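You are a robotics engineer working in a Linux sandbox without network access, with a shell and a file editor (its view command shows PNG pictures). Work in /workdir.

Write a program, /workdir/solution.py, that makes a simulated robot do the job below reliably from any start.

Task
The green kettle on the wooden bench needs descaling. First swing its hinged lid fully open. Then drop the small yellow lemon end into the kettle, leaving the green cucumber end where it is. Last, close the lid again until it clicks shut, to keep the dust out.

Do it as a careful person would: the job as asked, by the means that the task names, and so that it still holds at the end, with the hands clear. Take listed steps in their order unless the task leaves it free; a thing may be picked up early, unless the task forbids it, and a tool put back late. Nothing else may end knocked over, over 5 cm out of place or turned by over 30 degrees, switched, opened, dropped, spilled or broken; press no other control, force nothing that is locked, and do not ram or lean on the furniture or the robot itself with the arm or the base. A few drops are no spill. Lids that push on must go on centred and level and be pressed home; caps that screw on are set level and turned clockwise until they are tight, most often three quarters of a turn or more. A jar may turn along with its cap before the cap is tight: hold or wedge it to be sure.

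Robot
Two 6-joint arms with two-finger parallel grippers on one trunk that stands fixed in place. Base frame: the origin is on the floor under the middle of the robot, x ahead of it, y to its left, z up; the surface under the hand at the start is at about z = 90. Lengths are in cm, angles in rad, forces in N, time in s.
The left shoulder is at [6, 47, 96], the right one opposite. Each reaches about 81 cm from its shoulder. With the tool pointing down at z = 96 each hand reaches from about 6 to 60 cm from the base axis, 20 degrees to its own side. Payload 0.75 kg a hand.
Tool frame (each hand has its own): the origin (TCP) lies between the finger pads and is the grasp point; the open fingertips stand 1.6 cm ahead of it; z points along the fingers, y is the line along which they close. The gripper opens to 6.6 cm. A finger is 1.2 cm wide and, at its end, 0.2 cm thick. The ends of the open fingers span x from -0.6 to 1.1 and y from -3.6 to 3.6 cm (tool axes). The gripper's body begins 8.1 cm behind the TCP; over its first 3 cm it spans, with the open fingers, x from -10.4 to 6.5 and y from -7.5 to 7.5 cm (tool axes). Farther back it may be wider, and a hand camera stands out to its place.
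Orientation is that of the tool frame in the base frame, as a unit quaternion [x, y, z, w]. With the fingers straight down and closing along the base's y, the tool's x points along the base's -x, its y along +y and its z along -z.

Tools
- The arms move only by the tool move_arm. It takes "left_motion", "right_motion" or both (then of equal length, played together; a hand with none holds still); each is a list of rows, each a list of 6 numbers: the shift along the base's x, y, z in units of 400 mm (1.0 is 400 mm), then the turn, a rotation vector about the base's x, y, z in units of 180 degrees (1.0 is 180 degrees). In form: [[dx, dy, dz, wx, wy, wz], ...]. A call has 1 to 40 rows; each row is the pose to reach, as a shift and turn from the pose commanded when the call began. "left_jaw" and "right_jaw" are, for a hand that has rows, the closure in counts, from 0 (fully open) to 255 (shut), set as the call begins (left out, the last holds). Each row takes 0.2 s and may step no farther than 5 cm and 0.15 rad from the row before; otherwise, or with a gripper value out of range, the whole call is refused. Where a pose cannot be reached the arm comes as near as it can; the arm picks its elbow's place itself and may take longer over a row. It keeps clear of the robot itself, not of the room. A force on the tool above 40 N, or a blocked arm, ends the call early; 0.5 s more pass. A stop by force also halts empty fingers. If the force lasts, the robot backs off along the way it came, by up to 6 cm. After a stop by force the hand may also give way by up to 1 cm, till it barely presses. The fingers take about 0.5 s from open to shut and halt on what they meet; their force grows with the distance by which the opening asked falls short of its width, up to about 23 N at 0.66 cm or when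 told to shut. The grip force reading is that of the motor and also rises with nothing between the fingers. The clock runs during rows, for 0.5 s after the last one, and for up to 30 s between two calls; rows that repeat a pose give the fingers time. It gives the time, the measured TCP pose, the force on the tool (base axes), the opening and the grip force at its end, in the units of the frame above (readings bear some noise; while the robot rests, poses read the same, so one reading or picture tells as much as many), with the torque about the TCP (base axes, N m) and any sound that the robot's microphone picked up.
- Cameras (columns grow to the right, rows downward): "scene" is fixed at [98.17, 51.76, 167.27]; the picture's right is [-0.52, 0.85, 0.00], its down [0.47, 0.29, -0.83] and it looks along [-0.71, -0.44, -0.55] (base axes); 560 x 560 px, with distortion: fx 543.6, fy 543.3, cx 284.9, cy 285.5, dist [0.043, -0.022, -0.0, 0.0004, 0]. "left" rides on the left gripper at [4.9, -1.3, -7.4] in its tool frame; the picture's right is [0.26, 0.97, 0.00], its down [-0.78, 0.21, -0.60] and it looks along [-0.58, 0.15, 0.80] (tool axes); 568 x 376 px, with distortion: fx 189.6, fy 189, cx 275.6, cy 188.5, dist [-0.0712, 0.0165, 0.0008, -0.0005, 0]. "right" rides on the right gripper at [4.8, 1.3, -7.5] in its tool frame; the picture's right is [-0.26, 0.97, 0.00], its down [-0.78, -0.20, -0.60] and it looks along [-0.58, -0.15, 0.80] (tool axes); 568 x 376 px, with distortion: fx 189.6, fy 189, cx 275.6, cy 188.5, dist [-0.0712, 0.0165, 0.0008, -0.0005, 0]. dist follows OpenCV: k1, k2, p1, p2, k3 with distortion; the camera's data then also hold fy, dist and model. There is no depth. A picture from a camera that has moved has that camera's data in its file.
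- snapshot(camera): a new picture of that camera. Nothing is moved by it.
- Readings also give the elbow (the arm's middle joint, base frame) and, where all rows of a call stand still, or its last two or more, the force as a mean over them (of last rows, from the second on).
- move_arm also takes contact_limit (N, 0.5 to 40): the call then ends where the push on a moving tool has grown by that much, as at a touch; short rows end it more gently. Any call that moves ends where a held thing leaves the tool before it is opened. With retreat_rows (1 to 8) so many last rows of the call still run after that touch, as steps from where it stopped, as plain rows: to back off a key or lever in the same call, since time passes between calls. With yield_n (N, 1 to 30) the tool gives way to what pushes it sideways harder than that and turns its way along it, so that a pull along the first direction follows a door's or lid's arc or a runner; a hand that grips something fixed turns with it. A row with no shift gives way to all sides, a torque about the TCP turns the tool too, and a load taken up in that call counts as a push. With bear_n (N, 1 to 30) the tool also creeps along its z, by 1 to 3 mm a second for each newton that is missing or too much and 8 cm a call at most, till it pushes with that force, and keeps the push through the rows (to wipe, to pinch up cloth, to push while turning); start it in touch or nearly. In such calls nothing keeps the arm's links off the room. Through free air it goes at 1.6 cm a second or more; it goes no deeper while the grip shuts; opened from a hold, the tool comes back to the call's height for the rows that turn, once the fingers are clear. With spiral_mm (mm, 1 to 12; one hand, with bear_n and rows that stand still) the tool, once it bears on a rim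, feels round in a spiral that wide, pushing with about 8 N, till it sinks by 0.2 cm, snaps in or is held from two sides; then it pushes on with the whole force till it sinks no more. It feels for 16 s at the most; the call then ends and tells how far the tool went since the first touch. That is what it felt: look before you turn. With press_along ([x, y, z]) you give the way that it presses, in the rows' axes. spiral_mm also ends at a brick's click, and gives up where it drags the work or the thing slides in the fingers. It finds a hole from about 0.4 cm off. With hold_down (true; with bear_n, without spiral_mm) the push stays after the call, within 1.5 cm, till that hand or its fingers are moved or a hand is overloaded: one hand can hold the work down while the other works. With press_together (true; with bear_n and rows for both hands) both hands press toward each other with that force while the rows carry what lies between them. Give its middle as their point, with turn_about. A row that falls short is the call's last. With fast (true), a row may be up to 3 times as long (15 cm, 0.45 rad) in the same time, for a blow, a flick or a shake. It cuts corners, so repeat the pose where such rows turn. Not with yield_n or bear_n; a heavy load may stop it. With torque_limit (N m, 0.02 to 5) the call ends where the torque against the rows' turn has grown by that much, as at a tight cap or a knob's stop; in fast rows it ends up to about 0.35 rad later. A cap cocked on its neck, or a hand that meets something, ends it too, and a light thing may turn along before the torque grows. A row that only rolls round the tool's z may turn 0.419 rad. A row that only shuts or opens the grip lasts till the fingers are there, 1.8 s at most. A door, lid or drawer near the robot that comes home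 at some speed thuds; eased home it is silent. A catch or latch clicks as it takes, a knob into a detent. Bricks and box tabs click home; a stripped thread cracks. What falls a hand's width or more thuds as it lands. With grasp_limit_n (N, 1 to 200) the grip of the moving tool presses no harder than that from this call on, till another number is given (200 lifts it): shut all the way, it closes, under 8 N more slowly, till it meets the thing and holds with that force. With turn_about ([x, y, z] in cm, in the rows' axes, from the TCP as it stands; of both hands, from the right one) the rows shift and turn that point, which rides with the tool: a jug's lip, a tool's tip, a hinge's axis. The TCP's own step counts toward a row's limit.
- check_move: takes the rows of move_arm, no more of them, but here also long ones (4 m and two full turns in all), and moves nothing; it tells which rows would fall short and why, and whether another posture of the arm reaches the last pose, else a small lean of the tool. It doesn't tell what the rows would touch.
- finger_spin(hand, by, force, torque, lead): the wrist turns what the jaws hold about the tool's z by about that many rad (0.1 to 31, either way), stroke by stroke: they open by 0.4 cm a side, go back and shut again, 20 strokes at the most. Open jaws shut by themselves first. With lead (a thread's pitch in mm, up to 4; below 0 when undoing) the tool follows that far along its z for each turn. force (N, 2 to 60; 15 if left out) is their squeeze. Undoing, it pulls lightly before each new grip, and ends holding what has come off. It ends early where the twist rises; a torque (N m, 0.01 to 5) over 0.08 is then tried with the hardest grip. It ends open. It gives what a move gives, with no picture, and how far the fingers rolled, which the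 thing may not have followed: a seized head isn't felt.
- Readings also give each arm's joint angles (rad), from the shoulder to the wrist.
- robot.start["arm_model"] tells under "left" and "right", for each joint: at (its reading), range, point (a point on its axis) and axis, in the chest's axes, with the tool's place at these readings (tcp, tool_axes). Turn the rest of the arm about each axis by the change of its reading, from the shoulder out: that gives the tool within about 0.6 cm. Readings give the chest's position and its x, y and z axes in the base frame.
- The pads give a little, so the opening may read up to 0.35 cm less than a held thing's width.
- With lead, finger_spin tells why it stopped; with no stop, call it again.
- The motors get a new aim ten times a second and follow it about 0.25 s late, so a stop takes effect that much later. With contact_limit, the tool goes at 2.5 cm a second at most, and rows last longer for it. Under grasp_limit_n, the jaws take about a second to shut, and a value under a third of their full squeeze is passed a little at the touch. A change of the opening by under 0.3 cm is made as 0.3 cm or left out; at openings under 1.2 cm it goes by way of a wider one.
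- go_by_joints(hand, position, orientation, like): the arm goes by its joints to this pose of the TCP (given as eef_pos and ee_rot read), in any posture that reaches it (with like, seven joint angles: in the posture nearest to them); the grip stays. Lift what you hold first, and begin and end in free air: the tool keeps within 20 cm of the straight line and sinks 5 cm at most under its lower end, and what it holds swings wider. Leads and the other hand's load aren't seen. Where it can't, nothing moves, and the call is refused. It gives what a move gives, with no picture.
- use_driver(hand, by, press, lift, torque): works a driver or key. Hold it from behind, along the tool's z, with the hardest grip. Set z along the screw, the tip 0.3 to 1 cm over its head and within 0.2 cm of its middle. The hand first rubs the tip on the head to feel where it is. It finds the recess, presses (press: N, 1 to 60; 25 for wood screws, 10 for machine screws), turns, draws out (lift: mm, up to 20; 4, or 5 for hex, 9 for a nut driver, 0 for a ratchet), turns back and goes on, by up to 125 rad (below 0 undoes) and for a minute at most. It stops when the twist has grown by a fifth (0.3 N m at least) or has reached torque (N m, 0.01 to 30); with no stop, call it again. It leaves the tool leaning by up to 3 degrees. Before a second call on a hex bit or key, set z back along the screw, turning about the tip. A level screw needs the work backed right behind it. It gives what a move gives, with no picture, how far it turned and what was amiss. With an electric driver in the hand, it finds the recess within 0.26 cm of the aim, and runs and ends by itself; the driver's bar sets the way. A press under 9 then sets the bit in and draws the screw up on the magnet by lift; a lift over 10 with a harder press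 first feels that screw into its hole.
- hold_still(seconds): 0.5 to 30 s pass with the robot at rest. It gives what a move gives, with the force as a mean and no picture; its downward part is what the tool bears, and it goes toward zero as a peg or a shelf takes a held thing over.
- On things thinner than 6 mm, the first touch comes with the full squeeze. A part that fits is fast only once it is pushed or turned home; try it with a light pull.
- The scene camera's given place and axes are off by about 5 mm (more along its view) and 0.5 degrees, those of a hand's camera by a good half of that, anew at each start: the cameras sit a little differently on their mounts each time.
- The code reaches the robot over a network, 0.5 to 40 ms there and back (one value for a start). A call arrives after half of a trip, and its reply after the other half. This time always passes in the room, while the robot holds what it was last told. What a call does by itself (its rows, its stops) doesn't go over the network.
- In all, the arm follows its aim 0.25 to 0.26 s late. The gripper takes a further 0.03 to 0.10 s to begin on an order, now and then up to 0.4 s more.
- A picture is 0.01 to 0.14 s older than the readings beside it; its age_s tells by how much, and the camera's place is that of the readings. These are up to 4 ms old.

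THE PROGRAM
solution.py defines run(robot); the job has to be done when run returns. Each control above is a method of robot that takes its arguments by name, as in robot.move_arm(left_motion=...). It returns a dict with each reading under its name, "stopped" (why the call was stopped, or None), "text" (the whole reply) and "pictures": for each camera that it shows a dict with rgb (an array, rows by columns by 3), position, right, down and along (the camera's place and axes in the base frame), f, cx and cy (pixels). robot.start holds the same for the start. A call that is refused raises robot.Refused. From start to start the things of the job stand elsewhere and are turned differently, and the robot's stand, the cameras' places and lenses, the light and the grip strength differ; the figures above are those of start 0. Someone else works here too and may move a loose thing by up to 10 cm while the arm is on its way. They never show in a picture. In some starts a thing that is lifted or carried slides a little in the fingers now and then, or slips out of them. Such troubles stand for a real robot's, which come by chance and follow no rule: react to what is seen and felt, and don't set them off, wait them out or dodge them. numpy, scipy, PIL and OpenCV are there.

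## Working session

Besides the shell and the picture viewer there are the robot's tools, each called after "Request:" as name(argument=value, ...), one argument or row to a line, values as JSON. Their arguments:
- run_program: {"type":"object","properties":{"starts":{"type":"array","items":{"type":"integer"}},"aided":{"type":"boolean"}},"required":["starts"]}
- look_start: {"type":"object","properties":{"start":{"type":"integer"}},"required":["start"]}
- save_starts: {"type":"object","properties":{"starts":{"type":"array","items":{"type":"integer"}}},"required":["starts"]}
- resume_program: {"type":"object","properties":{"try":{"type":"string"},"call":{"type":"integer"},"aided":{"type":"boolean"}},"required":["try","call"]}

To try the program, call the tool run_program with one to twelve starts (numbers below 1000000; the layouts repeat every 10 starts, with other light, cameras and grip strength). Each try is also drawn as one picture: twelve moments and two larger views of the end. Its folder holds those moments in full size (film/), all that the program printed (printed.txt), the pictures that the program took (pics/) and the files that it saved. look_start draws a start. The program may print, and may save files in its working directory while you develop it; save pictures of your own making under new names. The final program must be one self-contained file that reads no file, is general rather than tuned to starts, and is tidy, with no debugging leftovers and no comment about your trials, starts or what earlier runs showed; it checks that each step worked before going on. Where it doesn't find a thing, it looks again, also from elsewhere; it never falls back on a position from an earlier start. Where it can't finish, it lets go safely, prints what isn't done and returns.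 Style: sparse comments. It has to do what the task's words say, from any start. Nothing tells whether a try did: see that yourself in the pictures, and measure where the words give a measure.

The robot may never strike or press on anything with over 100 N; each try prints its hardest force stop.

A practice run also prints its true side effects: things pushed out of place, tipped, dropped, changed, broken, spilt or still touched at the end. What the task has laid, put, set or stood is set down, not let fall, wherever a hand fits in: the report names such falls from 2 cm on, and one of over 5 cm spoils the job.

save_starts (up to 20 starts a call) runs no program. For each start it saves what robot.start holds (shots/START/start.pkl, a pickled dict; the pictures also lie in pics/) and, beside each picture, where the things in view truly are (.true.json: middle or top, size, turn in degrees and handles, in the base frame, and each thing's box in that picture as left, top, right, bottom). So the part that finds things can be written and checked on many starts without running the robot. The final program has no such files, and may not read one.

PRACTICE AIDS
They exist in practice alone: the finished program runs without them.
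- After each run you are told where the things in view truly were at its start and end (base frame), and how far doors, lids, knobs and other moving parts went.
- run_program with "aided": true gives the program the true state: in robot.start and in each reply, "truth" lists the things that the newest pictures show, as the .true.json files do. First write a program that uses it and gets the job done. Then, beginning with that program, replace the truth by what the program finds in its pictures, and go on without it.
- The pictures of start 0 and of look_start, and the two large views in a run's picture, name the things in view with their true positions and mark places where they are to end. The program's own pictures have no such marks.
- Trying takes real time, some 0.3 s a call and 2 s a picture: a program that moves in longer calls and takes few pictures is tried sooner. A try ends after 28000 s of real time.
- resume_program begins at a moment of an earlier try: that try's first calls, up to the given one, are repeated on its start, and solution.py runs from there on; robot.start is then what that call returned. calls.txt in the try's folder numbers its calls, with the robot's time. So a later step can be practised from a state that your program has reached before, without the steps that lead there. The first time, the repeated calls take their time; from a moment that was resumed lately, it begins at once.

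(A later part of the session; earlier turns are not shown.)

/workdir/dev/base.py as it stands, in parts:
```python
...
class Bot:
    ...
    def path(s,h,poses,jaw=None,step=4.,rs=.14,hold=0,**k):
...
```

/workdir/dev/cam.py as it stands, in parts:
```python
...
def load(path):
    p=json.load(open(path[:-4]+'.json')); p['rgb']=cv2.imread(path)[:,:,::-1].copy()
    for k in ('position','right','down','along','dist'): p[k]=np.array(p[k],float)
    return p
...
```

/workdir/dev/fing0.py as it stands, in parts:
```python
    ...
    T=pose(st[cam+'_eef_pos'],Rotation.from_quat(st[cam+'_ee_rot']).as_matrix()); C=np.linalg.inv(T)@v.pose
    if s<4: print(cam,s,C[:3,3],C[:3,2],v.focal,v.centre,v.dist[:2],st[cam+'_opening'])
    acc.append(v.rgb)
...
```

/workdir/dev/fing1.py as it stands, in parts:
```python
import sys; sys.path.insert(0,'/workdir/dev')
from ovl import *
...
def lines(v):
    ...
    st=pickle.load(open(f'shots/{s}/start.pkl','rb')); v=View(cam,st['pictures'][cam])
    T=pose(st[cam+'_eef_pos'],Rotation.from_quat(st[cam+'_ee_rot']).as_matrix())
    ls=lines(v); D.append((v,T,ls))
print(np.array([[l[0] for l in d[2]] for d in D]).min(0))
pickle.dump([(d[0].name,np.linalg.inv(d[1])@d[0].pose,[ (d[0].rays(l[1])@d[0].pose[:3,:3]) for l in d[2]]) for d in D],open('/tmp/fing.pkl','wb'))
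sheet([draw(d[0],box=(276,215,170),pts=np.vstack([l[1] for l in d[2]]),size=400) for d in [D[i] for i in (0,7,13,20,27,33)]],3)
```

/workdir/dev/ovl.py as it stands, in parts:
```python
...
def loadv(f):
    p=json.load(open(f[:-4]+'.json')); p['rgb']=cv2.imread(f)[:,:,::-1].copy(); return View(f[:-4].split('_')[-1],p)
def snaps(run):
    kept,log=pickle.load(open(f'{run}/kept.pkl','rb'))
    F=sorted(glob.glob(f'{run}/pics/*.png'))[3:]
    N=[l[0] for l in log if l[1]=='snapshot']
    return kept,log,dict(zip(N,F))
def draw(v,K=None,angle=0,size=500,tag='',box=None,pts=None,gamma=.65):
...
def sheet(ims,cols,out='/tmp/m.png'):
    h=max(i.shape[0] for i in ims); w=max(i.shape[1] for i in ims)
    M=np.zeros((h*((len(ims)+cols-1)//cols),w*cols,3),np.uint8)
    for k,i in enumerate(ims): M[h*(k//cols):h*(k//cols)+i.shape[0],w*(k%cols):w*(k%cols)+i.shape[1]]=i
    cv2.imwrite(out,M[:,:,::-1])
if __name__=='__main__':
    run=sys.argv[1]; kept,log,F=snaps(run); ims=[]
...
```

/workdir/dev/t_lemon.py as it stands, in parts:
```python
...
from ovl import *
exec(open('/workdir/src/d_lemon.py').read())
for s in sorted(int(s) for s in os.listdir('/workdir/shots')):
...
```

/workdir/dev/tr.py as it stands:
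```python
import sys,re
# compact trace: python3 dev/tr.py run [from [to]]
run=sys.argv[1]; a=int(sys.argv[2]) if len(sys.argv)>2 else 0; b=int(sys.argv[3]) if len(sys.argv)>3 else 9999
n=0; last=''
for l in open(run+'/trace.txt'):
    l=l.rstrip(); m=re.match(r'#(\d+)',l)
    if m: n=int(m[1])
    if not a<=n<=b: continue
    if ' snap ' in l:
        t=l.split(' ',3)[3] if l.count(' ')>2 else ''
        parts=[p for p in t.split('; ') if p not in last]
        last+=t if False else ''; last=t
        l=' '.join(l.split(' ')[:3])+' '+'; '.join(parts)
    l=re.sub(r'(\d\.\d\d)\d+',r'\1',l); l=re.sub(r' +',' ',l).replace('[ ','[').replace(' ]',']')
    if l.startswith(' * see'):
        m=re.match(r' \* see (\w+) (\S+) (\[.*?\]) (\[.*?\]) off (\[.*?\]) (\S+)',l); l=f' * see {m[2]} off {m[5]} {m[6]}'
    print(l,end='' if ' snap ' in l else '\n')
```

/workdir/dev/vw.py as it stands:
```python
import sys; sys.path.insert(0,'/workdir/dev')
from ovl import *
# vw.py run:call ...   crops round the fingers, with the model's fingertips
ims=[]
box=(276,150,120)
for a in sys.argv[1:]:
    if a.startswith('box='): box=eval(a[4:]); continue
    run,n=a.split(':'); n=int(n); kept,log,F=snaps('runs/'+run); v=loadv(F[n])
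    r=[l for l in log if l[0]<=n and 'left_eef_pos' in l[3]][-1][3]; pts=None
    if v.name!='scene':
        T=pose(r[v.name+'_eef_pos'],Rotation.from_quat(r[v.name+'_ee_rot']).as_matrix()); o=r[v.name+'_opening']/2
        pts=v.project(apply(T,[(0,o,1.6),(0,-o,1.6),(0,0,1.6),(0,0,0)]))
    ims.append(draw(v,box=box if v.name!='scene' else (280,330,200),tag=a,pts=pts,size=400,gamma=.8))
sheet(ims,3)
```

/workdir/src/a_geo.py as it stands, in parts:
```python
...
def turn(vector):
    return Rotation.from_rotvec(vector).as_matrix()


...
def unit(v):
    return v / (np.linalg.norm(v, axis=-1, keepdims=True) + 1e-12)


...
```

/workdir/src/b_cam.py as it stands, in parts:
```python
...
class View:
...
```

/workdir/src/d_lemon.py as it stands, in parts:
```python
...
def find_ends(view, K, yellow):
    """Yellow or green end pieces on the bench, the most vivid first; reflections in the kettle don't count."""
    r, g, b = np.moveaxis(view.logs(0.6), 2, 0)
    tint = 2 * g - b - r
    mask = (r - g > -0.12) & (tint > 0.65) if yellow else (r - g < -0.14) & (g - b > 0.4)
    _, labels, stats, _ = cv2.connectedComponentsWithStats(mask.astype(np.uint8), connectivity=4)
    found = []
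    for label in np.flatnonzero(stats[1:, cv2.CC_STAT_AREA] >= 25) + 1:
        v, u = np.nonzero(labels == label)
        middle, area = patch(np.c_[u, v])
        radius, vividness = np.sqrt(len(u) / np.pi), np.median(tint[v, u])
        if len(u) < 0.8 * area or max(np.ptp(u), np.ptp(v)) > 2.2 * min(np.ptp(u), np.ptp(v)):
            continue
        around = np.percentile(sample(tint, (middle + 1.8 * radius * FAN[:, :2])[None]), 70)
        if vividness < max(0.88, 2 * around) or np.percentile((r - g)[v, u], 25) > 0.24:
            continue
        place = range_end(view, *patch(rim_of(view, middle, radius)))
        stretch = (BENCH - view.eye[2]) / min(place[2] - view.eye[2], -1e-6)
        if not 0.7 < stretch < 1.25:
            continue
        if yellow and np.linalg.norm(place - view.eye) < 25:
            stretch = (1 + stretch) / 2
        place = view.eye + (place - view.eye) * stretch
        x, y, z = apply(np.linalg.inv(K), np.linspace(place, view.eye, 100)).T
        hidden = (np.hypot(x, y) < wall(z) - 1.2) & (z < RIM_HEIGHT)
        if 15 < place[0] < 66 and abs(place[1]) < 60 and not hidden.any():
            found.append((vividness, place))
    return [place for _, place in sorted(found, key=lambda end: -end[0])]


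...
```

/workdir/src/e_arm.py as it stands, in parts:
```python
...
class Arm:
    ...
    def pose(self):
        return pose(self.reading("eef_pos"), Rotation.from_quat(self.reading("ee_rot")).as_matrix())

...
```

View /tmp/m.png

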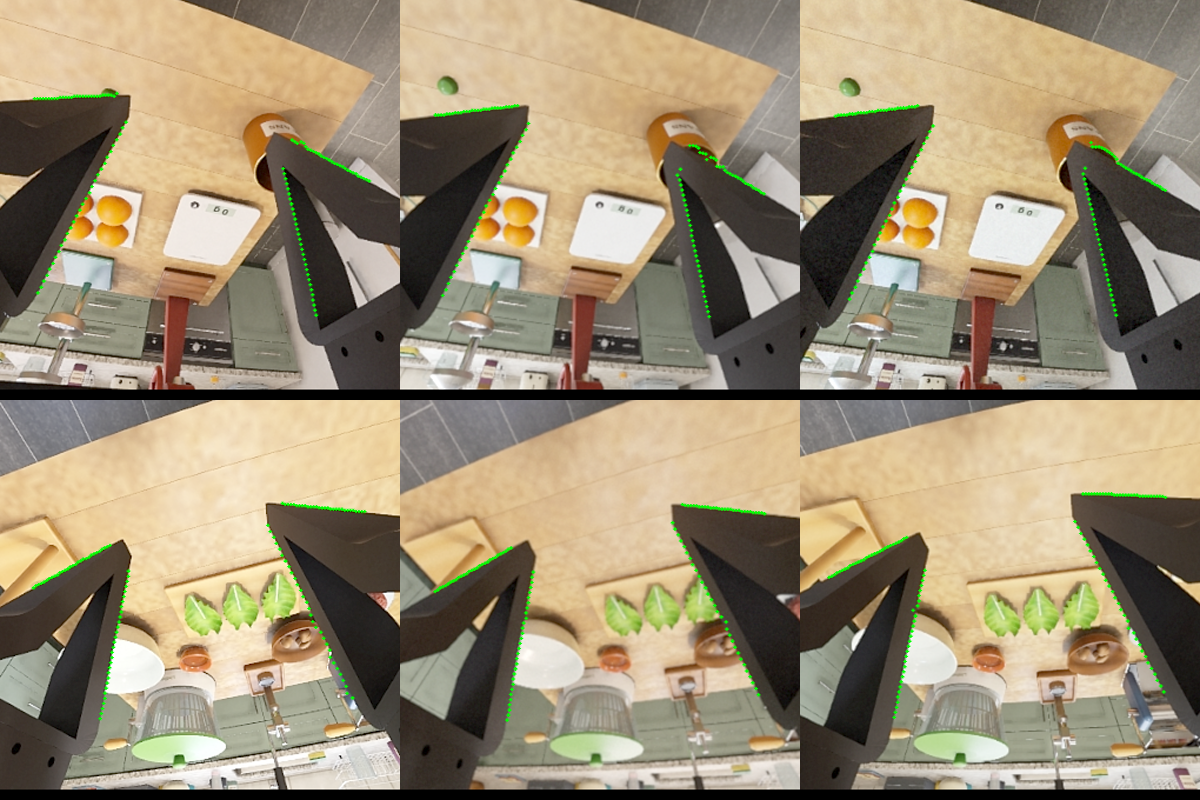

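```bash
cd /workdir; cat > dev/fing2.py <<'EOF'
import sys; sys.path.insert(0,'/workdir/dev')
from ovl import *
src=open('/workdir/dev/fing1.py').read(); exec(src[src.index('L2='):src.index('D=[]')])
def open_views(run,cam):
    kept,log,F=snaps(run); out=[]
    for n,f in F.items():
        if not f.endswith(cam+'.png'): continue
        r=[l for l in log if l[0]<=n and 'left_eef_pos' in l[3]]
        if not r: continue
        r=r[-1][3]
        if r[cam+'_opening']>6.5:
            v=loadv(f); out.append((v,pose(r[cam+'_eef_pos'],Rotation.from_quat(r[cam+'_ee_rot']).as_matrix())))
    return out
if __name__=='__main__':
  D=[]
  for run in sorted(glob.glob('runs/01[89]*')+glob.glob('runs/02[01]*')):
    for cam in ('left','right'):
        V=open_views(run,cam); v=V[0][0]
        C=np.mean([np.linalg.inv(T)@w.pose for w,T in V],0); sd=np.std([(np.linalg.inv(T)@w.pose)[:3,3] for w,T in V],0)
        v.rgb=np.mean([w.rgb for w,T in V],0).astype(np.uint8)
        ls=lines(v); D.append((v,C,ls,run))
        if len(D)<7: print(run,cam,len(V),C[:3,3],sd)
  print(np.array([[l[0] for l in d[2]] for d in D]).min(0))
  pickle.dump([(d[3],d[0].name,d[1],[ (d[0].rays(l[1])@d[0].pose[:3,:3]) for l in d[2]]) for d in D],open('/tmp/fing.pkl','wb'))
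  sheet([draw(d[0],box=(276,215,170),pts=np.vstack([l[1] for l in d[2]]),size=400) for d in [D[i] for i in (0,8,48)]],3)
EOF
python3 dev/fing2.py
cat > dev/fing3.py <<'EOF'
import sys; sys.path.insert(0,'/workdir/dev')
from ovl import *
from scipy.optimize import least_squares
D=pickle.load(open('/tmp/fing.pkl','rb')); N=len(D)
# inner edge: (x at z=1.6, y), (x at z=-5, y); top edge likewise
def res(p,show=False):
    E=p[:8].reshape(2,2,2); d=p[8:].reshape(N,6); out=[]
    for (run,cam,C,R),e in zip(D,d):
        eye=C[:3,3]+e[:3]; Rm=turn(e[3:])@C[:3,:3]
        for k,rays in enumerate(R):
            side=(-1 if k<2 else 1)*(1 if cam=='left' else -1)
            a,b=[np.array([x,side*y,z]) for (x,y),z in zip(E[k%2],(1.6,-5))]
            n=unit(np.cross(a-eye,b-eye)); out.append(189*(rays[::3]@Rm.T)@n/0.5)
        out+= [e[:3]/0.3,e[3:]/0.005]
    return np.concatenate(out)
p0=np.r_[-.6,3.3,-2,3.3,.6,3.5,2.5,5.8,np.zeros(6*N)]
r=least_squares(res,p0,loss='soft_l1'); p=r.x
print(p[:8].reshape(4,2)); print('rms px',np.sqrt(np.median(r.fun**2))*.5)
d=p[8:].reshape(N,6); print('mean',d[::2,:3].mean(0),d[1::2,:3].mean(0),'sd',d[:,:3].std(0),np.degrees(d[:,3:].std(0)))
for (run,cam,C,R),e in zip(D,d):
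    if cam=='left': print(run[5:],e[:3],end='; ')
for k in range(4):
    rays=D[0][3][k][[0,-1]]@D[0][2][:3,:3].T; eye=D[0][2][:3,3]+d[0,:3]; side=-1 if k<2 else 1
    a,b=[np.array([x,side*y,z]) for (x,y),z in zip(p[:8].reshape(2,2,2)[k%2],(1.6,-5))]
    print([ (a+(b-a)*np.linalg.lstsq(np.c_[b-a,-r_],eye-a,rcond=None)[0][0]) for r_ in rays])
EOF
python3 dev/fing3.py
```

```text
runs/018_start1 left 8 [ 4.81 -1.28 -7.4 ] [0.04 0.03 0.01]
runs/018_start1 right 17 [ 4.8   1.21 -7.43] [0.03 0.03 0.02]
runs/018_start3 left 12 [ 4.81 -1.28 -7.42] [0.02 0.02 0.01]
runs/018_start3 right 17 [ 4.79  1.25 -7.51] [0.02 0.02 0.02]
runs/018_start5 left 17 [ 4.8  -1.28 -7.41] [0.03 0.02 0.02]
runs/018_start5 right 5 [ 4.82  1.24 -7.4 ] [0.04 0.04 0.05]
[0.81 0.38 0.22 0.18]
[[ 4.24  1.04]
 [ 3.14  1.08]
 [ 2.44 -1.48]
 [ 3.5   1.61]]
rms px 0.40899974113890347
mean [ 0.04  1.02 -0.21] [-0.06 -0.81  0.35] sd [0.16 0.93 0.45] [1.49 1.36 3.09]
018_start1 [ 0.08  0.99 -0.37]; 018_start3 [ 0.05  1.   -0.24]; 018_start5 [ 0.09  0.84 -0.12]; 018_start6 [ 0.09  1.04 -0.35]; 019_start10 [0.02 1.1  0.07]; 019_start12 [ 0.13  0.86 -0.03]; 019_start14 [-0.01  0.97 -0.31]; 019_start7 [ 0.08  1.02 -0.3 ]; 019_start8 [ 0.16  1.   -0.26]; 019_start9 [ 0.01  1.03 -0.22]; 020_start11 [ 0.05  1.01 -0.19]; 020_start13 [ 0.06  0.96 -0.32]; 020_start15 [ 0.14  0.99 -0.28]; 020_start16 [-0.06  0.98 -0.26]; 020_start17 [ 0.03  0.97 -0.34]; 020_start18 [ 0.04  0.94 -0.18]; 020_start19 [-0.04  1.02  0.02]; 020_start20 [-0.04  1.03 -0.06]; 020_start21 [-0.05  0.99 -0.24]; 020_start22 [ 0.15  0.89 -0.02]; 021_start23 [-0.02  0.94  0.06]; 021_start24 [-0.01  1.12 -0.14]; 021_start25 [ 0.    1.02 -0.17]; 021_start26 [ 0.13  1.01 -0.25]; 021_start27 [-0.24  1.11 -0.07]; 021_start30 [ 0.13  1.66 -0.86]; [array([ 3.21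, -1.07, -4.6 ]), array([ 2.81, -1.09, -7.03])]
[array([ 3.39, -1.28, -4.3 ]), array([ 3.58, -1.84, -5.49])]
[array([ 3.12,  1.08, -5.12]), array([ 2.81,  1.09, -7.  ])]
[array([ 3.47,  1.51, -4.8 ]), array([ 3.65,  2.03, -5.9 ])]
```

View /tmp/m.png

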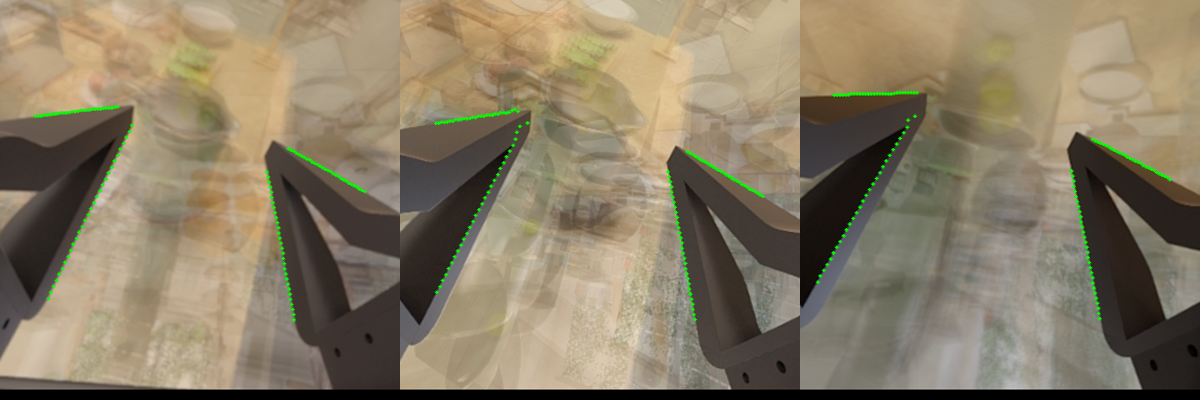

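```bash
cd /workdir; cat > dev/fing2b.py <<'EOF'
import sys; sys.path.insert(0,'/workdir/dev')
from fing2 import *
D=[]
for run in sorted(glob.glob('runs/01[89]*')+glob.glob('runs/02[01]*')):
    V=[(w,T) for w,T in open_views(run,'left') if T[2,2]<-0.7]
    if not V: continue
    v=V[0][0]; C=np.mean([np.linalg.inv(T)@w.pose for w,T in V],0)
    v.rgb=np.mean([w.rgb for w,T in V],0).astype(np.uint8)[...,[0,0,0]]
    D.append((v,C,lines(v),run))
for s in range(20):
    st=pickle.load(open(f'shots/{s}/start.pkl','rb')); cam='right'; v=View(cam,st['pictures'][cam]); v.rgb=v.rgb[...,[0,0,0]]
    T=pose(st[cam+'_eef_pos'],Rotation.from_quat(st[cam+'_ee_rot']).as_matrix()); D.append((v,np.linalg.inv(T)@v.pose,lines(v),f'shots{s}'))
print(np.array([[l[0] for l in d[2]] for d in D]).min(0))
pickle.dump([(d[3],d[0].name,d[1],[ (d[0].rays(l[1])@d[0].pose[:3,:3]) for l in d[2]]) for d in D],open('/tmp/fing.pkl','wb'))
sheet([draw(d[0],box=(276,215,170),pts=np.vstack([l[1] for l in d[2]]),size=300) for d in [D[i] for i in (0,4,9,24)]],4)
EOF
python3 dev/fing2b.py
cat > dev/fing3.py <<'EOF'
import sys; sys.path.insert(0,'/workdir/dev')
from ovl import *
from scipy.optimize import least_squares
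D=pickle.load(open('/tmp/fing.pkl','rb')); N=len(D)
E0=np.r_[-.6,3.3,-2,3.3,.6,3.5,2.5,5.8]
def res(p):
    E=p[:8].reshape(2,2,2); d=p[8:].reshape(N,6); out=[]
    for (run,cam,C,R),e in zip(D,d):
        eye=C[:3,3]+e[:3]; Rm=turn(e[3:])@C[:3,:3]
        for k,rays in enumerate(R):
            side=(-1 if k<2 else 1)*(1 if cam=='left' else -1)
            a,b=[np.array([x,side*y,z]) for (x,y),z in zip(E[k%2],(1.6,-5))]
            n=unit(np.cross(a-eye,b-eye)); r=189*(rays[::3]@Rm.T)@n/1.0
            out.append(np.sign(r)*np.sqrt(np.log1p(r*r)))
        out+= [e[:3]/0.3,e[3:]/0.005]
    return np.concatenate(out+[(p[:8]-E0)/0.5])
p=np.r_[E0,np.zeros(6*N)]
p[:8]=least_squares(lambda q:res(np.r_[q,p[8:]]),p[:8]).x; print(p[:8])
r=least_squares(res,p,x_scale=np.r_[np.ones(8),np.tile([1,1,1,.02,.02,.02],N)],max_nfev=25); p=r.x
print(p[:8].reshape(4,2)); print('median px',np.median(np.abs(r.fun)))
d=p[8:].reshape(N,6); L=np.array([x[1]=='left' for x in D]); print('mean',d[L,:3].mean(0),d[~L,:3].mean(0),'sd',d[:,:3].std(0),np.degrees(d[:,3:].std(0)))
for (run,cam,C,R),e in zip(D,d):
    if cam=='left': print(run[9:],e[:3],end='; ')
for k in range(4):
    rays=D[0][3][k][[0,-1]]@D[0][2][:3,:3].T; eye=D[0][2][:3,3]+d[0,:3]; side=-1 if k<2 else 1
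    a,b=[np.array([x,side*y,z]) for (x,y),z in zip(p[:8].reshape(2,2,2)[k%2],(1.6,-5))]
    print([ (a+(b-a)*np.linalg.lstsq(np.c_[b-a,-r_],eye-a,rcond=None)[0][0]) for r_ in rays])
pickle.dump({(x[0],x[1]):e for x,e in zip(D,d)},open('/tmp/fing_d.pkl','wb'))
EOF
python3 dev/fing3.py
```

```text
[0.77 0.42 0.81 0.86]
[-0.7   3.73 -2.83  4.25  0.82  3.68  2.31  5.83]
[[ 0.23  3.21]
 [-2.08  3.81]
 [ 1.08  2.84]
 [ 2.41  5.72]]
median px 0.266969163014918
mean [0.01 0.23 0.11] [-0.03 -0.02 -0.13] sd [0.25 0.24 0.35] [0.08 0.06 0.21]
start1 [0.06 0.22 0.09]; start3 [ 0.24 -0.07 -0.29]; start5 [0.05 0.59 0.01]; start6 [ 0.29  0.09 -0.63]; start10 [0.06 0.19 0.47]; start12 [0.12 0.72 0.13]; start14 [-0.13  0.24  0.19]; start7 [0.02 0.39 0.29]; start8 [0.24 0.37 0.22]; start9 [ 0.   -0.11 -0.1 ]; start11 [-0.11  0.28  0.6 ]; start13 [ 0.2  -0.19 -0.52]; start15 [0.22 0.22 0.14]; start16 [-0.38  0.21  0.6 ]; start17 [-0.09  0.17  0.12]; start18 [-0.09  0.65 -0.05]; start19 [-0.13 -0.1   0.53]; start20 [-0.15 -0.02  0.21]; start21 [-0.34  0.25  0.57]; start22 [0.2  0.45 0.29]; start23 [-0.    0.39 -0.1 ]; start24 [ 0.06  0.28 -0.02]; start25 [ 0.07  0.04 -0.07]; start26 [ 0.42 -0.03 -0.45]; start27 [-0.57  0.45  0.52]; [array([ 0.21, -3.21,  1.55]), array([-1.98, -3.79, -4.74])]
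[array([ 1.28, -3.28,  0.61]), array([ 1.85, -4.51, -2.22])]
[array([-0.14,  3.3 ,  0.55]), array([-1.98,  3.79, -4.71])]
[array([1.36, 3.46, 0.19]), array([ 1.94,  4.69, -2.64])]
```

```bash
cd /workdir; sed -i 's|E0=np.r_\[.*|E0=np.r_[-.1,3.3,-2.2,3.8,1.1,3.45,2.3,5.8]|; s|(p\[:8\]-E0)/0.5|(p[:8]-E0)/np.array([.3,.02,.5,.5,.05,.3,.5,.5])|' dev/fing3.py; python3 dev/fing3.py | cut -c1-600
```

```text
[ 0.03  3.33 -3.22  4.45  1.01  3.13  2.11  6.39]
[[ 0.07  3.3 ]
 [-2.23  3.91]
 [ 1.07  2.97]
 [ 2.39  5.91]]
median px 0.27035819034592856
mean [0.03 0.2  0.14] [ 0.   -0.   -0.15] sd [0.24 0.23 0.34] [0.08 0.06 0.22]
start1 [0.09 0.2  0.11]; start3 [ 0.26 -0.1  -0.27]; start5 [0.08 0.57 0.03]; start6 [ 0.32  0.07 -0.62]; start10 [0.08 0.16 0.51]; start12 [0.14 0.7  0.16]; start14 [-0.11  0.22  0.22]; start7 [0.04 0.37 0.32]; start8 [0.27 0.35 0.25]; start9 [ 0.03 -0.14 -0.07]; start11 [-0.09  0.26  0.64]; start13 [ 0.22 -0.22 -0.51]; start15 [0.25 0.19 0.16]; start16 [-0.37  0.19  0.63]; start17 [-0.07  0.14  0.15]; start18 [-0.07  0.63 -0.03]; start19 [-0.11 -0.13  0.57]; start20 [-0.13 -0.05  0.23]; start21 [-0.33  0.23  0.6 ]; start22 [0.23 0.43 0.32]; start23 [ 0.02  0.37 -0.08]; start24 [0.08 0.26 0.0
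[array([ 1.24, -3.34,  0.77]), array([ 1.81, -4.61, -2.08])]
[array([-0.23,  3.38,  0.75]), array([-2.1 ,  3.87, -4.63])]
[array([1.32, 3.52, 0.36]), array([ 1.89,  4.8 , -2.51])]
```

```bash
cd /workdir; python3 dev/tr.py runs/021_start30 30 52 | cut -c1-200; echo; python3 dev/tr.py runs/021_start23 30 62 | cut -c1-160
```

```text
#30 move r [48.2 0.85 115.53] F [-19. -15. -4.] op 1.9
 * swing 40 40.4 56.70 1.9
#31 snap scene lid 41.2; lem [46.9, 11.2, 90.9] -73.0; ket [49.4, -1.1, 99.8] 0.0#32 move r [51.11 0.97 116.51] F [-26. -16. -6.] op 1.9
#33 move r [51.23 1. 116.63] F [-22. -14. -5.] op 5.01
#34 move r [51.23 0.98 116.68] F [-23. -15. -4.] op 0.0
 * INJECTED slip 0.92
 * swing 65 64.3 58.26 0.0
#35 snap scene lid 2.9#36 move r [51.24 0.98 116.69] F [-15. -10. -3.] op 6.57
#37 move r [52.99 -10.34 116.24] F [24. 10. 2.] op 6.57
 * resync True [-3.34 -30.82 0. 3.63 -8. -6.7 -0.91]
#38 go_b r [53.12 -10.3 115.79] F [-1. -0. 3.] op 6.57
#39 move l [39.31 -0.65 110.23] F [-7. 5. 2.] op 0.0
#40 move l [35.83 11.11 108.97] F [3. -6. 10.] op 0.0
 * resync True [-18.19 -65.33 0. -62.6 13.79 14.81 44.94]
#41 go_b l [35.78 11.1 108.96] F [-1. 0. 6.] op 0.0
#42 move l [36.51 11.31 113.23] F [-0. -3. -8.] op 0.0
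#43 move r [39.95 -16.27 120.05] F [14. 4. 6.] op 6.57
#44 snap right ket [47.9, -2.4, 99.8] -24.0 * see 0.0 off [-0.71 -0.84 -0.24] 0.49/0.45
 * search right 0.0 0.46
#45 snap scene  * search scene 0.0 0.62
#46 move r [30.03 -12.21 120.88] F [8. 9. 8.] op 6.57
#47 move r [30.02 -12.25 120.82] F [-4. -7. -7.] op 6.57
#48 move r [30.15 -12.23 120.94] F [-4. -6. -3.] op 6.57
#49 move l [36.47 11.37 116.84] F [1. -2. -8.] op 0.0
#50 move l [34.87 17.54 120.02] F [10. -7. 6.] op 0.0
#51 move r [30.17 -12.23 121.02] F [-3. -4. -2.] op 6.57

#30 snap scene lid 40.3; lem [30.6, 9.9, 90.9] 4.0; ket [49.4, -1.1, 99.8] 0.0#31 move r [50.51 -0.79 118.37] F [-25. -18. -2.] op 1.82
#32 move r [51.04 -0.6 117.58] F [-21. -13. -4.] op 5.02
#33 move r [51.06 -0.59 117.55] F [-17. -10. -3.] op 0.0
 * INJECTED slip 0.69
 * swing 65 55.8 57.06 0.0
#34 snap scene lid 2.8#35 move r [51.06 -0.55 117.5] F [-23. -13. -5.] op 6.57
#36 move r [52.76 -11.69 115.99] F [26. 9. 1.] op 6.57
 * resync True [-4.59 -42.77 0. 15.8 -7.09 -2.69 -5.8]
#37 go_b r [52.83 -11.66 115.67] F [-3. -1. 4.] op 6.57
#38 move l [39.56 -0.51 109.94] F [-7. 4. -0.] op 0.0
#39 move l [36.23 11.35 108.88] F [6. -7. 9.] op 0.0
 * resync True [-19.13 -73.01 0. -45.62 9.8 22.35 51.76]
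#40 go_b l [36.22 11.35 108.88] F [1. -2. 6.] op 0.0
#41 move l [36.46 11.62 112.89] F [4. -3. -6.] op 0.0
#42 move r [41.25 -18.05 121.4] F [18. 4. 7.] op 6.57
#43 snap right ket [48.4, -3.1, 99.8] -29.0 * see 0.0 off [-0.75 -0.28 0.56] 0.51/0.48
#44 snap right  * see 0.0 off [-0.02 -0.03 0.08] 0.51/0.45
#45 move l [40.5 15.61 121.05] F [-10. 2. -5.] op 6.57
#46 snap left  * see 0.0 off [-0.46 -0.06 0.05] 0.59/0.54
#47 snap left  * see 0.0 off [-0.03 0.01 0.02] 0.58/0.51
#48 move l [43.37 3.79 116.74] F [-12. 12. -5.] op 6.57
#49 snap left  * see 0.0 off [-0.3 -0.41 0.12] 0.44/0.44
#50 move l [39.13 -1. 113.36] F [1. 0. 4.] op 0.0
#51 move l [39.23 -1.07 110.21] F [1. -0. 6.] op 0.0
#52 move l [39.21 -1.06 109.92] F [-2. -0. 28.] op 0.0
 * holder [-6.56 0.05 19.83]
#53 move r [46.64 -12.99 119.53] F [-21. -6. -7.] op 6.57
#54 snap right  * see 0.0 off [0.1 -0.57 0.23] 0.55/0.55
#55 move r [45.01 -4.87 117.27] F [-21. -12. -6.] op 6.57
#56 snap right  * see 0.0 off [0.22 0.21 -0.32] 0.47/0.47
#57 move r [44.18 -1.01 114.99] F [-20. -14. -6.] op 3.76
#58 move r [44.19 -0.96 112.89] F [10. 2. 11.] op 3.72
#59 move r [44.67 -1.01 112.94] F [9. 6. 10.] op 1.92
 * knob [0.01 0.53 -0.15] 1.92
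#60 move r [44.87 -1.1 113.44] F [-17. -10. -7.] op 1.92
 * pull 10 4.3 1.92
#61 move r [45.64 -1.46 114.94] F [-24. -19. -3.] op 1.91
 * ease to 6
#62 move r [45.97 -1.36 115.53] F [1. -5. 6.] op 1.89
```

```bash
cd /workdir; python3 dev/tr.py runs/021_start23 134 156 | cut -c1-200; echo; python3 dev/tr.py runs/021_start25 72 210 | grep -vE "^#[0-9]+ (go_b|move)|resync" | sed -E 's/#[0-9]+ (go_b|move).*//' | cut -c1-150 | head -70
```

```text
#134 snap left lid 81.9; lem [30.0, 9.6, 94.8] 1.0; ket [49.1, -2.5, 99.8] -26.0 * in hand 0.77
#135 move l [37.71 7.39 113.39] F [-9. 12. -7.] op 2.47
#136 snap right lem [38.5, 6.5, 112.8] 9.0 * see 82.0 off [-0.03 0.02 0.01] 0.54/0.53
#137 move l [38.83 6.02 113.29] F [-11. 12. -9.] op 2.47
#138 move l [38.87 5.97 113.23] F [2. -2. 4.] op 5.07 ['heard: thud']
#139 move l [38.88 5.96 113.24] F [-0. 1. 0.] op 0.0
 * INJECTED slip 0.3
#140 snap scene lem [36.7, 1.7, 90.9] -95.0#141 move l [38.88 5.97 113.23] F [2. -1. 3.] op 4.43
#142 move l [39.19 5.61 116.56] F [-12. 13. -12.] op 4.43
 * resync True [0.01 -11.11 0. 19.66 1.56 -7.52 0.39]
#143 go_b l [39.2 5.61 116.45] F [0. 1. 4.] op 4.43
#144 move l [32.81 13.44 119.4] F [9. -10. 6.] op 4.43
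#145 snap scene #146 snap left #147 move r [36.39 -16.2 122.31] F [14. 6. 7.] op 6.58
 * resync True [0.56 -3.42 0. 3.35 3.34 -2.54 0.04]
#148 go_b r [36.39 -16.2 122.27] F [0. 0. 3.] op 6.58
#149 move r [36.87 -15.76 121.01] F [-3. -0. 2.] op 6.58
#150 snap right  * see 82.0 off [0.04 0.02 -0.14] 0.58/0.57
#151 move r [46.43 3.03 119.62] F [-18. -19. -14.] op 6.58
#152 snap right  * inside 0.01
#153 move r [36.31 -15.5 120.92] F [12. 9. 8.] op 6.58
#154 move l [32.7 13.52 119.41] F [-1. 2. -3.] op 6.6
#155 move r [36.3 -15.57 120.89] F [10. 6. 6.] op 6.58

 * INJECTED slip 0.3
#75 snap scene lid 82.0; lem [35.2, 5.1, 91.2] -114.0; ket [49.4, 3.9, 99.8] 0.0
#80 snap scene #81 snap left 
#85 snap left  * see 82.0 off [2.2 1.17 0.79] 0.73/0.60
#87 snap left  * inside 0.02
#89 snap scene #90 snap left #91 snap right  * see 82.0 off [-0.02 -0.04 0.03] 0.69/0.56
#95 snap left  * see 82.0 off [-1.4 -1.3 -0.94] 0.62/0.54
#97 snap left  * lemon 15 True [33.91 4.72 90.54] [array([41.3 , 49.79, 90.])]
#99 snap left  * lemon 8 True [33.66 4.8 90.7] [array([41.3 , 49.79, 90.])]
#101 snap left  * lemon 3.5 True [33.91 4.84 90.67] [array([41.3 , 49.79, 90.])]
 * grasp [-0.1 -0.09 0.18] 0.0
#107 snap scene lem [37.4, 3.3, 90.9] 155.0#108 snap left #109 snap scene #110 snap left #111 snap right  * see 82.0 off [-0. 0.01 0.01] 0.69/0.57
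#113 snap left  * see 82.0 off [-0.55 0.24 0.13] 0.69/0.56
#115 snap left  * lemon 15 True [35.93 2.47 90.53] [array([43.46, 52.78, 90.])]
#117 snap left  * lemon 8 True [36.5 2.73 90.46] [array([43.8, 54.4, 90.])]
#119 snap left  * lemon 3.5 False [36.5 2.73 90.46] [array([43.8, 54.4, 90.])]
#121 snap scene #122 snap left #123 snap scene #124 snap left #125 snap right  * see 82.0 off [0.01 -0.01 -0.] 0.70/0.57
#127 snap left  * see 82.0 off [0. -0.02 0.] 0.70/0.55
#129 snap left  * lemon 15 True [35.91 2.46 90.51] [array([43.41, 52.39, 90.])]
#131 snap left  * lemon 8 True [36.46 2.72 90.5] [array([43.8 , 54.41, 90.])]
#133 snap left  * lemon 3.5 False [36.46 2.72 90.5] [array([43.8 , 54.41, 90.])]
#135 snap scene #136 snap left #137 snap scene #138 snap left #139 snap right  * see 82.0 off [0.01 0.06 -0.03] 0.70/0.56
#141 snap left  * see 82.0 off [0.01 0. 0.02] 0.70/0.55
#143 snap left  * lemon 15 True [35.89 2.45 90.52] [array([43.32, 52.3 , 90.])]
#145 snap left  * lemon 8 True [36.4 2.71 90.5] [array([43.32, 52.3 , 90.])]
#147 snap left  * lemon 3.5 True [58.53 -32.51 90.] [array([43.32, 52.3 , 90.])]
#149 snap scene #150 snap left #151 snap scene #152 snap left #153 snap right  * see 82.0 off [-0.04 -0.04 -0.02] 0.70/0.56
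#155 snap left  * see 82.0 off [-0.04 -0. -0.02] 0.70/0.54
#157 snap left  * lemon 15 True [35.88 2.47 90.54] [array([43.49, 52.59, 90.])]
#159 snap left  * lemon 8 True [36.38 2.74 90.51] [array([43.49, 52.59, 90.])]
#161 snap left  * lemon 3.5 False [36.38 2.74 90.51] [array([43.49, 52.59, 90.])]
#163 snap scene #164 snap left #165 snap scene #166 snap left #167 snap right  * see 82.0 off [-0.01 -0.02 0.01] 0.69/0.57
#169 snap left  * see 82.0 off [0.04 -0.01 0.04] 0.71/0.55
#171 snap left  * lemon 15 True [35.84 2.46 90.58] [array([43.33, 52.4 , 90.])]
#173 snap left  * lemon 8 True [36.47 2.7 90.46] [array([43.66, 54.22, 90.])]
#175 snap left  * lemon 3.5 True [58.76 -32.82 90.] [array([43.66, 54.22, 90.])]
#177 snap scene #178 snap left #179 snap scene #180 snap left #181 snap right  * see 82.0 off [-0. -0. 0.] 0.70/0.56
#183 snap left  * see 82.0 off [-0.01 0.01 0.01] 0.71/0.55
#185 snap left  * lemon 15 True [35.87 2.5 90.53] [array([43.34, 52.56, 90.])]
#187 snap left  * lemon 8 True [36.48 2.71 90.47] [array([43.34, 52.56, 90.])]
#189 snap left  * lemon 3.5 True [58.69 -32.59 90.] [array([43.34, 52.56, 90.])]
#191 snap scene #192 snap left #193 snap scene #194 snap left #195 snap right  * see 82.0 off [0.01 0.01 -0.01] 0.70/0.56
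#197 snap left  * see 82.0 off [-0.07 -0.01 -0.04] 0.70/0.57
#199 snap left  * lemon 15 True [35.92 2.43 90.51] [array([43.38, 52.33, 90.])]
#201 snap left  * lemon 8 True [36.46 2.74 90.48] [array([43.38, 52.33, 90.])]
#203 snap left  * lemon 3.5 True [36.88 2.97 90.47] [array([43.38, 52.33, 90.])]
 * grasp [0.29 -0.05 0.24] 1.76
#208 snap left lem [37.5, 3.0, 94.7] 165.0; ket [49.5, 3.9, 99.8] 0.0 * in hand 0.74
#210 snap right lem [38.3, 10.6, 113.6] 113.0 * see 82.0 off [0. 0.03 -0.] 0.69/0.56
```

```bash
cd /workdir; python3 dev/vw.py "box=(276,150,150)" 021_start25:101 021_start25:117 021_start25:119 021_start25:147 021_start26:$(grep "lemon 3.5" -B1 runs/021_start26/trace.txt | grep -oE "^#[0-9]+" | tail -1 | tr -d '#') 021_start23:146; python3 dev/tr.py runs/021_start23 62 133 | grep -E "see|search|lemon|lid" | sed -E 's/#[0-9]+ (go_b|move).*//' | cut -c1-110 | head -40
```

```text
#64 snap scene lid 43.3; lem [30.6, 9.9, 90.9] 4.0; ket [48.9, -2.6, 99.9] -26.0
#66 snap scene lid 65.5; ket [49.4, -1.9, 100.0] -22.0
#68 snap scene lid 79.9; ket [49.4, -1.8, 100.0] -21.0
#70 snap scene lid 82.0; ket [49.5, -1.7, 100.0] -21.0
#78 snap right lid 81.9; ket [49.1, -2.5, 99.8] -26.0 * see 82.0 off [0.56 1.34 -0.75] 0.55/0.50
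#81 snap right  * see 2.9 off [0.24 0.94 -1.21] 0.57/0.55
#82 snap right  * see 2.9 off [-0.01 -0.02 0.02] 0.57/0.55
#84 snap left  * see 82.0 off [0.62 -0.01 -1.2] 0.58/0.56
#85 snap scene #86 snap right  * see 2.9 off [-0. 0.02 -0.03] 0.58/0.55
#87 snap right  * see 2.9 off [0.05 0.01 -0.03] 0.58/0.54
#88 snap left  * see 82.0 off [0.51 0.33 0.3] 0.57/0.55
#89 snap scene #90 snap right  * see 2.9 off [-0.03 -0. 0.02] 0.57/0.55
#91 snap right  * see 2.9 off [-0.05 -0. 0.01] 0.58/0.55
#92 snap left  * see 82.0 off [-0.01 -0.05 -0.1] 0.58/0.53
#93 snap scene #94 snap right  * see 2.9 off [0.01 0.01 0.01] 0.56/0.55
#95 snap right  * see 2.9 off [0.01 -0.02 -0.01] 0.57/0.56
#96 snap left  * see 82.0 off [-0.36 -0.13 -0.02] 0.58/0.52
#97 snap scene #98 snap right  * see 2.9 off [-0.02 -0.05 0.11] 0.57/0.55
#99 snap right  * see 2.9 off [0.05 0.07 -0.09] 0.58/0.56
#100 snap left  * see 82.0 off [-0.19 -0.23 -0.28] 0.58/0.52
#101 snap scene #102 snap right  * see 2.9 off [-0.02 -0.02 -0.01] 0.58/0.56
#103 snap right  * see 2.9 off [-0.02 -0.08 0.03] 0.57/0.56
#104 snap left  * see 82.0 off [0.07 0. -0.06] 0.59/0.52
#105 snap scene #106 snap right  * see 2.9 off [0.02 0.04 -0.04] 0.57/0.56
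#108 snap right  * see 2.9 off [0.09 -0.13 -0.06] 0.54/0.52
#110 snap left  * see 82.0 off [0.26 0.2 0.35] 0.59/0.57
#111 snap scene #112 snap right  * see 2.9 off [-0.04 -0.01 0.05] 0.54/0.52
#113 snap right  * see 2.9 off [0.01 -0.02 -0.03] 0.54/0.53
#114 snap left  * see 82.0 off [0.02 0.02 -0.04] 0.59/0.57
#115 snap scene #116 snap right  * see 2.9 off [-0.04 -0.04 0.08] 0.54/0.53
#117 snap right  * see 2.9 off [-0.04 -0.01 0.02] 0.55/0.54
#118 snap left  * see 82.0 off [-0.01 0.07 0.08] 0.61/0.54
#119 snap scene #120 snap right  * see 82.0 off [-0.18 -0.73 0.99] 0.54/0.54
#123 snap left  * see 82.0 off [-1.18 -0.82 0.77] 0.70/0.57
#125 snap left  * lemon 15 True [30.45 10.03 90.02] [array([40.48, 25.48, 90.])]
#127 snap left  * lemon 8 True [30.23 10.06 90.07] [array([40.49, 25.43, 90.])]
#129 snap left  * lemon 3.5 True [30.12 10. 90.07] [array([40.49, 25.43, 90.])]
```

View /tmp/m.png

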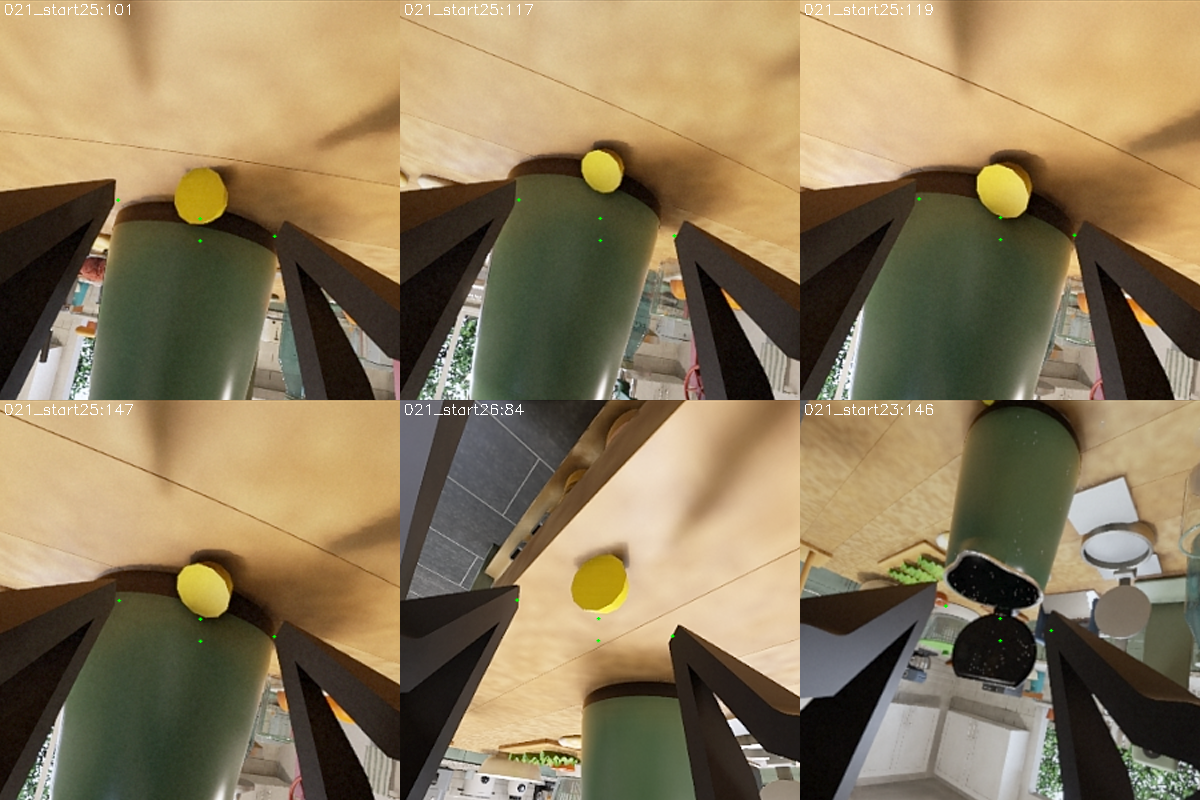

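```bash
cd /workdir; grep -E "^  \* see" runs/021_start23/trace.txt | sed -n '7,18p' | cut -c1-90; python3 dev/ovl.py runs/021_start23 43 78 86 88 120 123
```

```text
  * see right 0.0 [ 45.04  -1.53 110.19] [3.04 4.14 1.26] off [-0.75 -0.28  0.56] 0.51/0.4
  * see right 0.0 [ 45.01  -1.57 110.27] [3.1  3.99 1.35] off [-0.02 -0.03  0.08] 0.51/0.4
  * see left 0.0 [ 46.12  -0.81 109.14] [ 0.59 -0.85 -0.74] off [-0.46 -0.06  0.05] 0.59/0
  * see left 0.0 [ 46.09  -0.8  109.16] [ 0.58 -1.01 -0.91] off [-0.03  0.01  0.02] 0.58/0
  * see left 0.0 [ 45.79  -1.21 109.28] [ 1.37 -1.69 -0.97] off [-0.3  -0.41  0.12] 0.44/0
  * see right 0.0 [ 45.11  -2.14 110.5 ] [1.37 4.88 1.3 ] off [ 0.1  -0.57  0.23] 0.55/0.5
  * see right 0.0 [ 45.33  -1.93 110.18] [ 0.63  5.48 -1.53] off [ 0.22  0.21 -0.32] 0.47/
  * see right 82.0 [ 45.89  -0.59 109.43] [ 2.33  5.38 -3.49] off [ 0.56  1.34 -0.75] 0.55
  * see right 2.9 [ 46.13   0.35 108.22] [ 0.72  5.48 -3.46] off [ 0.24  0.94 -1.21] 0.57/
  * see right 2.9 [ 46.12   0.33 108.24] [ 0.75  5.4  -3.78] off [-0.01 -0.02  0.02] 0.57/
  * see left 82.0 [ 46.41  -1.22 108.08] [ 2.32 -2.26 -1.84] off [ 0.62 -0.01 -1.2 ] 0.58/
  * see right 2.9 [ 46.11   0.35 108.21] [ 0.72  5.29 -4.  ] off [-0.    0.02 -0.03] 0.58/
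```

View /tmp/m.png

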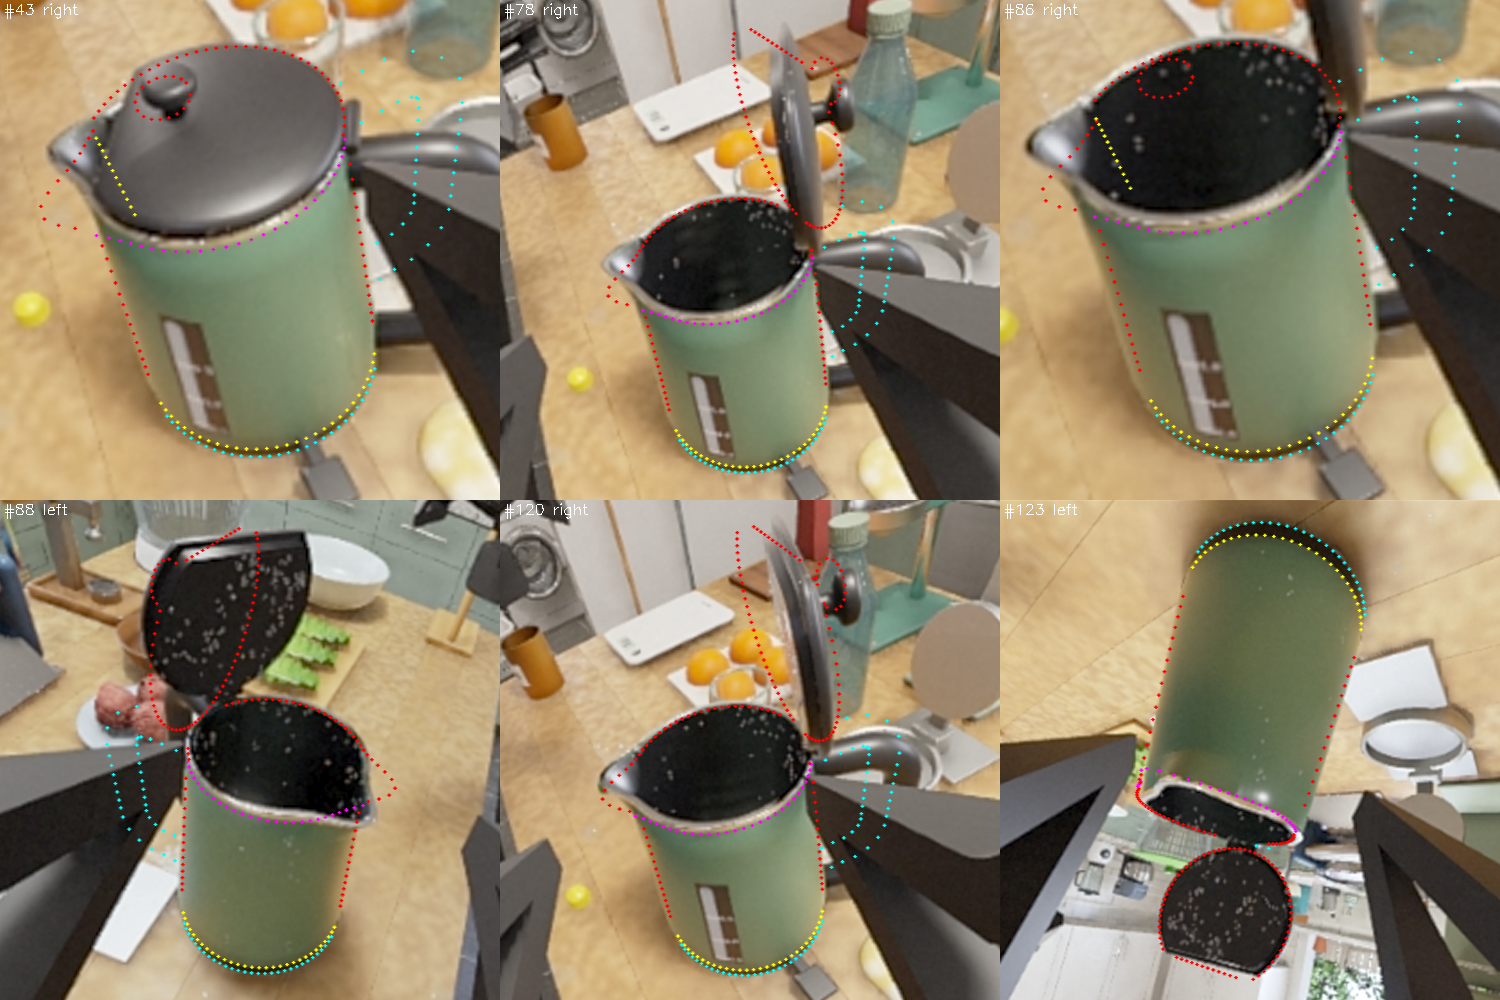

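```bash
cd /workdir; cat dev/t_lemon.py | head -50; cat > dev/lemdbg.py <<'EOF'
import sys; sys.path.insert(0,'/workdir/dev')
from ovl import *
s=open('/workdir/src/d_lemon.py').read()
s=s.replace("        if vividness <","        print('   blob',middle,len(u),'viv %.2f around %.2f rg %.2f'%(vividness,around,np.percentile((r - g)[v, u], 25)))\n        if vividness <")
s=s.replace("        if not 0.7 < stretch","        print('      ',place,'stretch %.2f'%stretch)\n        if not 0.7 < stretch")
exec(s)
for a in sys.argv[1:]:
    run,n=a.split(':'); n=int(n); kept,log,F=snaps('runs/'+run); v=loadv(F[n]); K=[k for k in kept if k[0]<=n][-1][2]
    print(a); print(find_ends(v,K,True))
EOF
python3 dev/lemdbg.py 021_start25:119 021_start25:147 021_start25:101
```

```text
import sys; sys.path.insert(0,'/workdir/dev')
from ovl import *
exec(open('/workdir/src/d_lemon.py').read())
for s in sorted(int(s) for s in os.listdir('/workdir/shots')):
    f=f'/workdir/shots/{s}/pics/000_scene.png'; v=loadv(f); T=json.load(open(f[:-4]+'.true.json'))['things']
    T={t['name']:np.array(t['centre']) for t in T}; K=pose([46.3,T['kettle'][1],90])
    print(s,*[(p-T.get('lemon end',0))[:2] for p in find_ends(v,K,True)],'|',*[(p-T.get('cucumber end',0))[:2] for p in find_ends(v,K,False)])
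kept,log,F=snaps('/workdir/runs/014_start0'); K=[k for k in kept if k[0]==68][0][2]
for n in F:
    v=loadv(F[n]); P=find_ends(v,K,True)
    if P: print(n,v.name,P)
print([yellow_on_floor(loadv(F[n]),K) for n in (70,73)])
021_start25:119
   blob [277.71 141.97] 1289 viv 0.92 around 0.46 rg 0.10
   blob [384.91 238.94] 52 viv 0.83 around 0.29 rg 0.32
   blob [356.86 334.03] 26 viv 0.73 around 0.41 rg 0.59
[]
021_start25:147
   blob [278.06 141.26] 1238 viv 0.89 around 0.45 rg 0.10
   blob [ 14.78 139.96] 198 viv 0.96 around 0.33 rg -0.07
       [ 65.65 -39.49  88.45] stretch 0.83
   blob [383.59 236.95] 39 viv 0.83 around 0.43 rg 0.33
[array([ 58.53, -32.51,  90.  ])]
021_start25:101
   blob [276.52 147.55] 1419 viv 1.63 around 0.30 rg 0.23
       [32.69  5.04 91.35] stretch 1.22
[array([33.91,  4.84, 90.67])]
```

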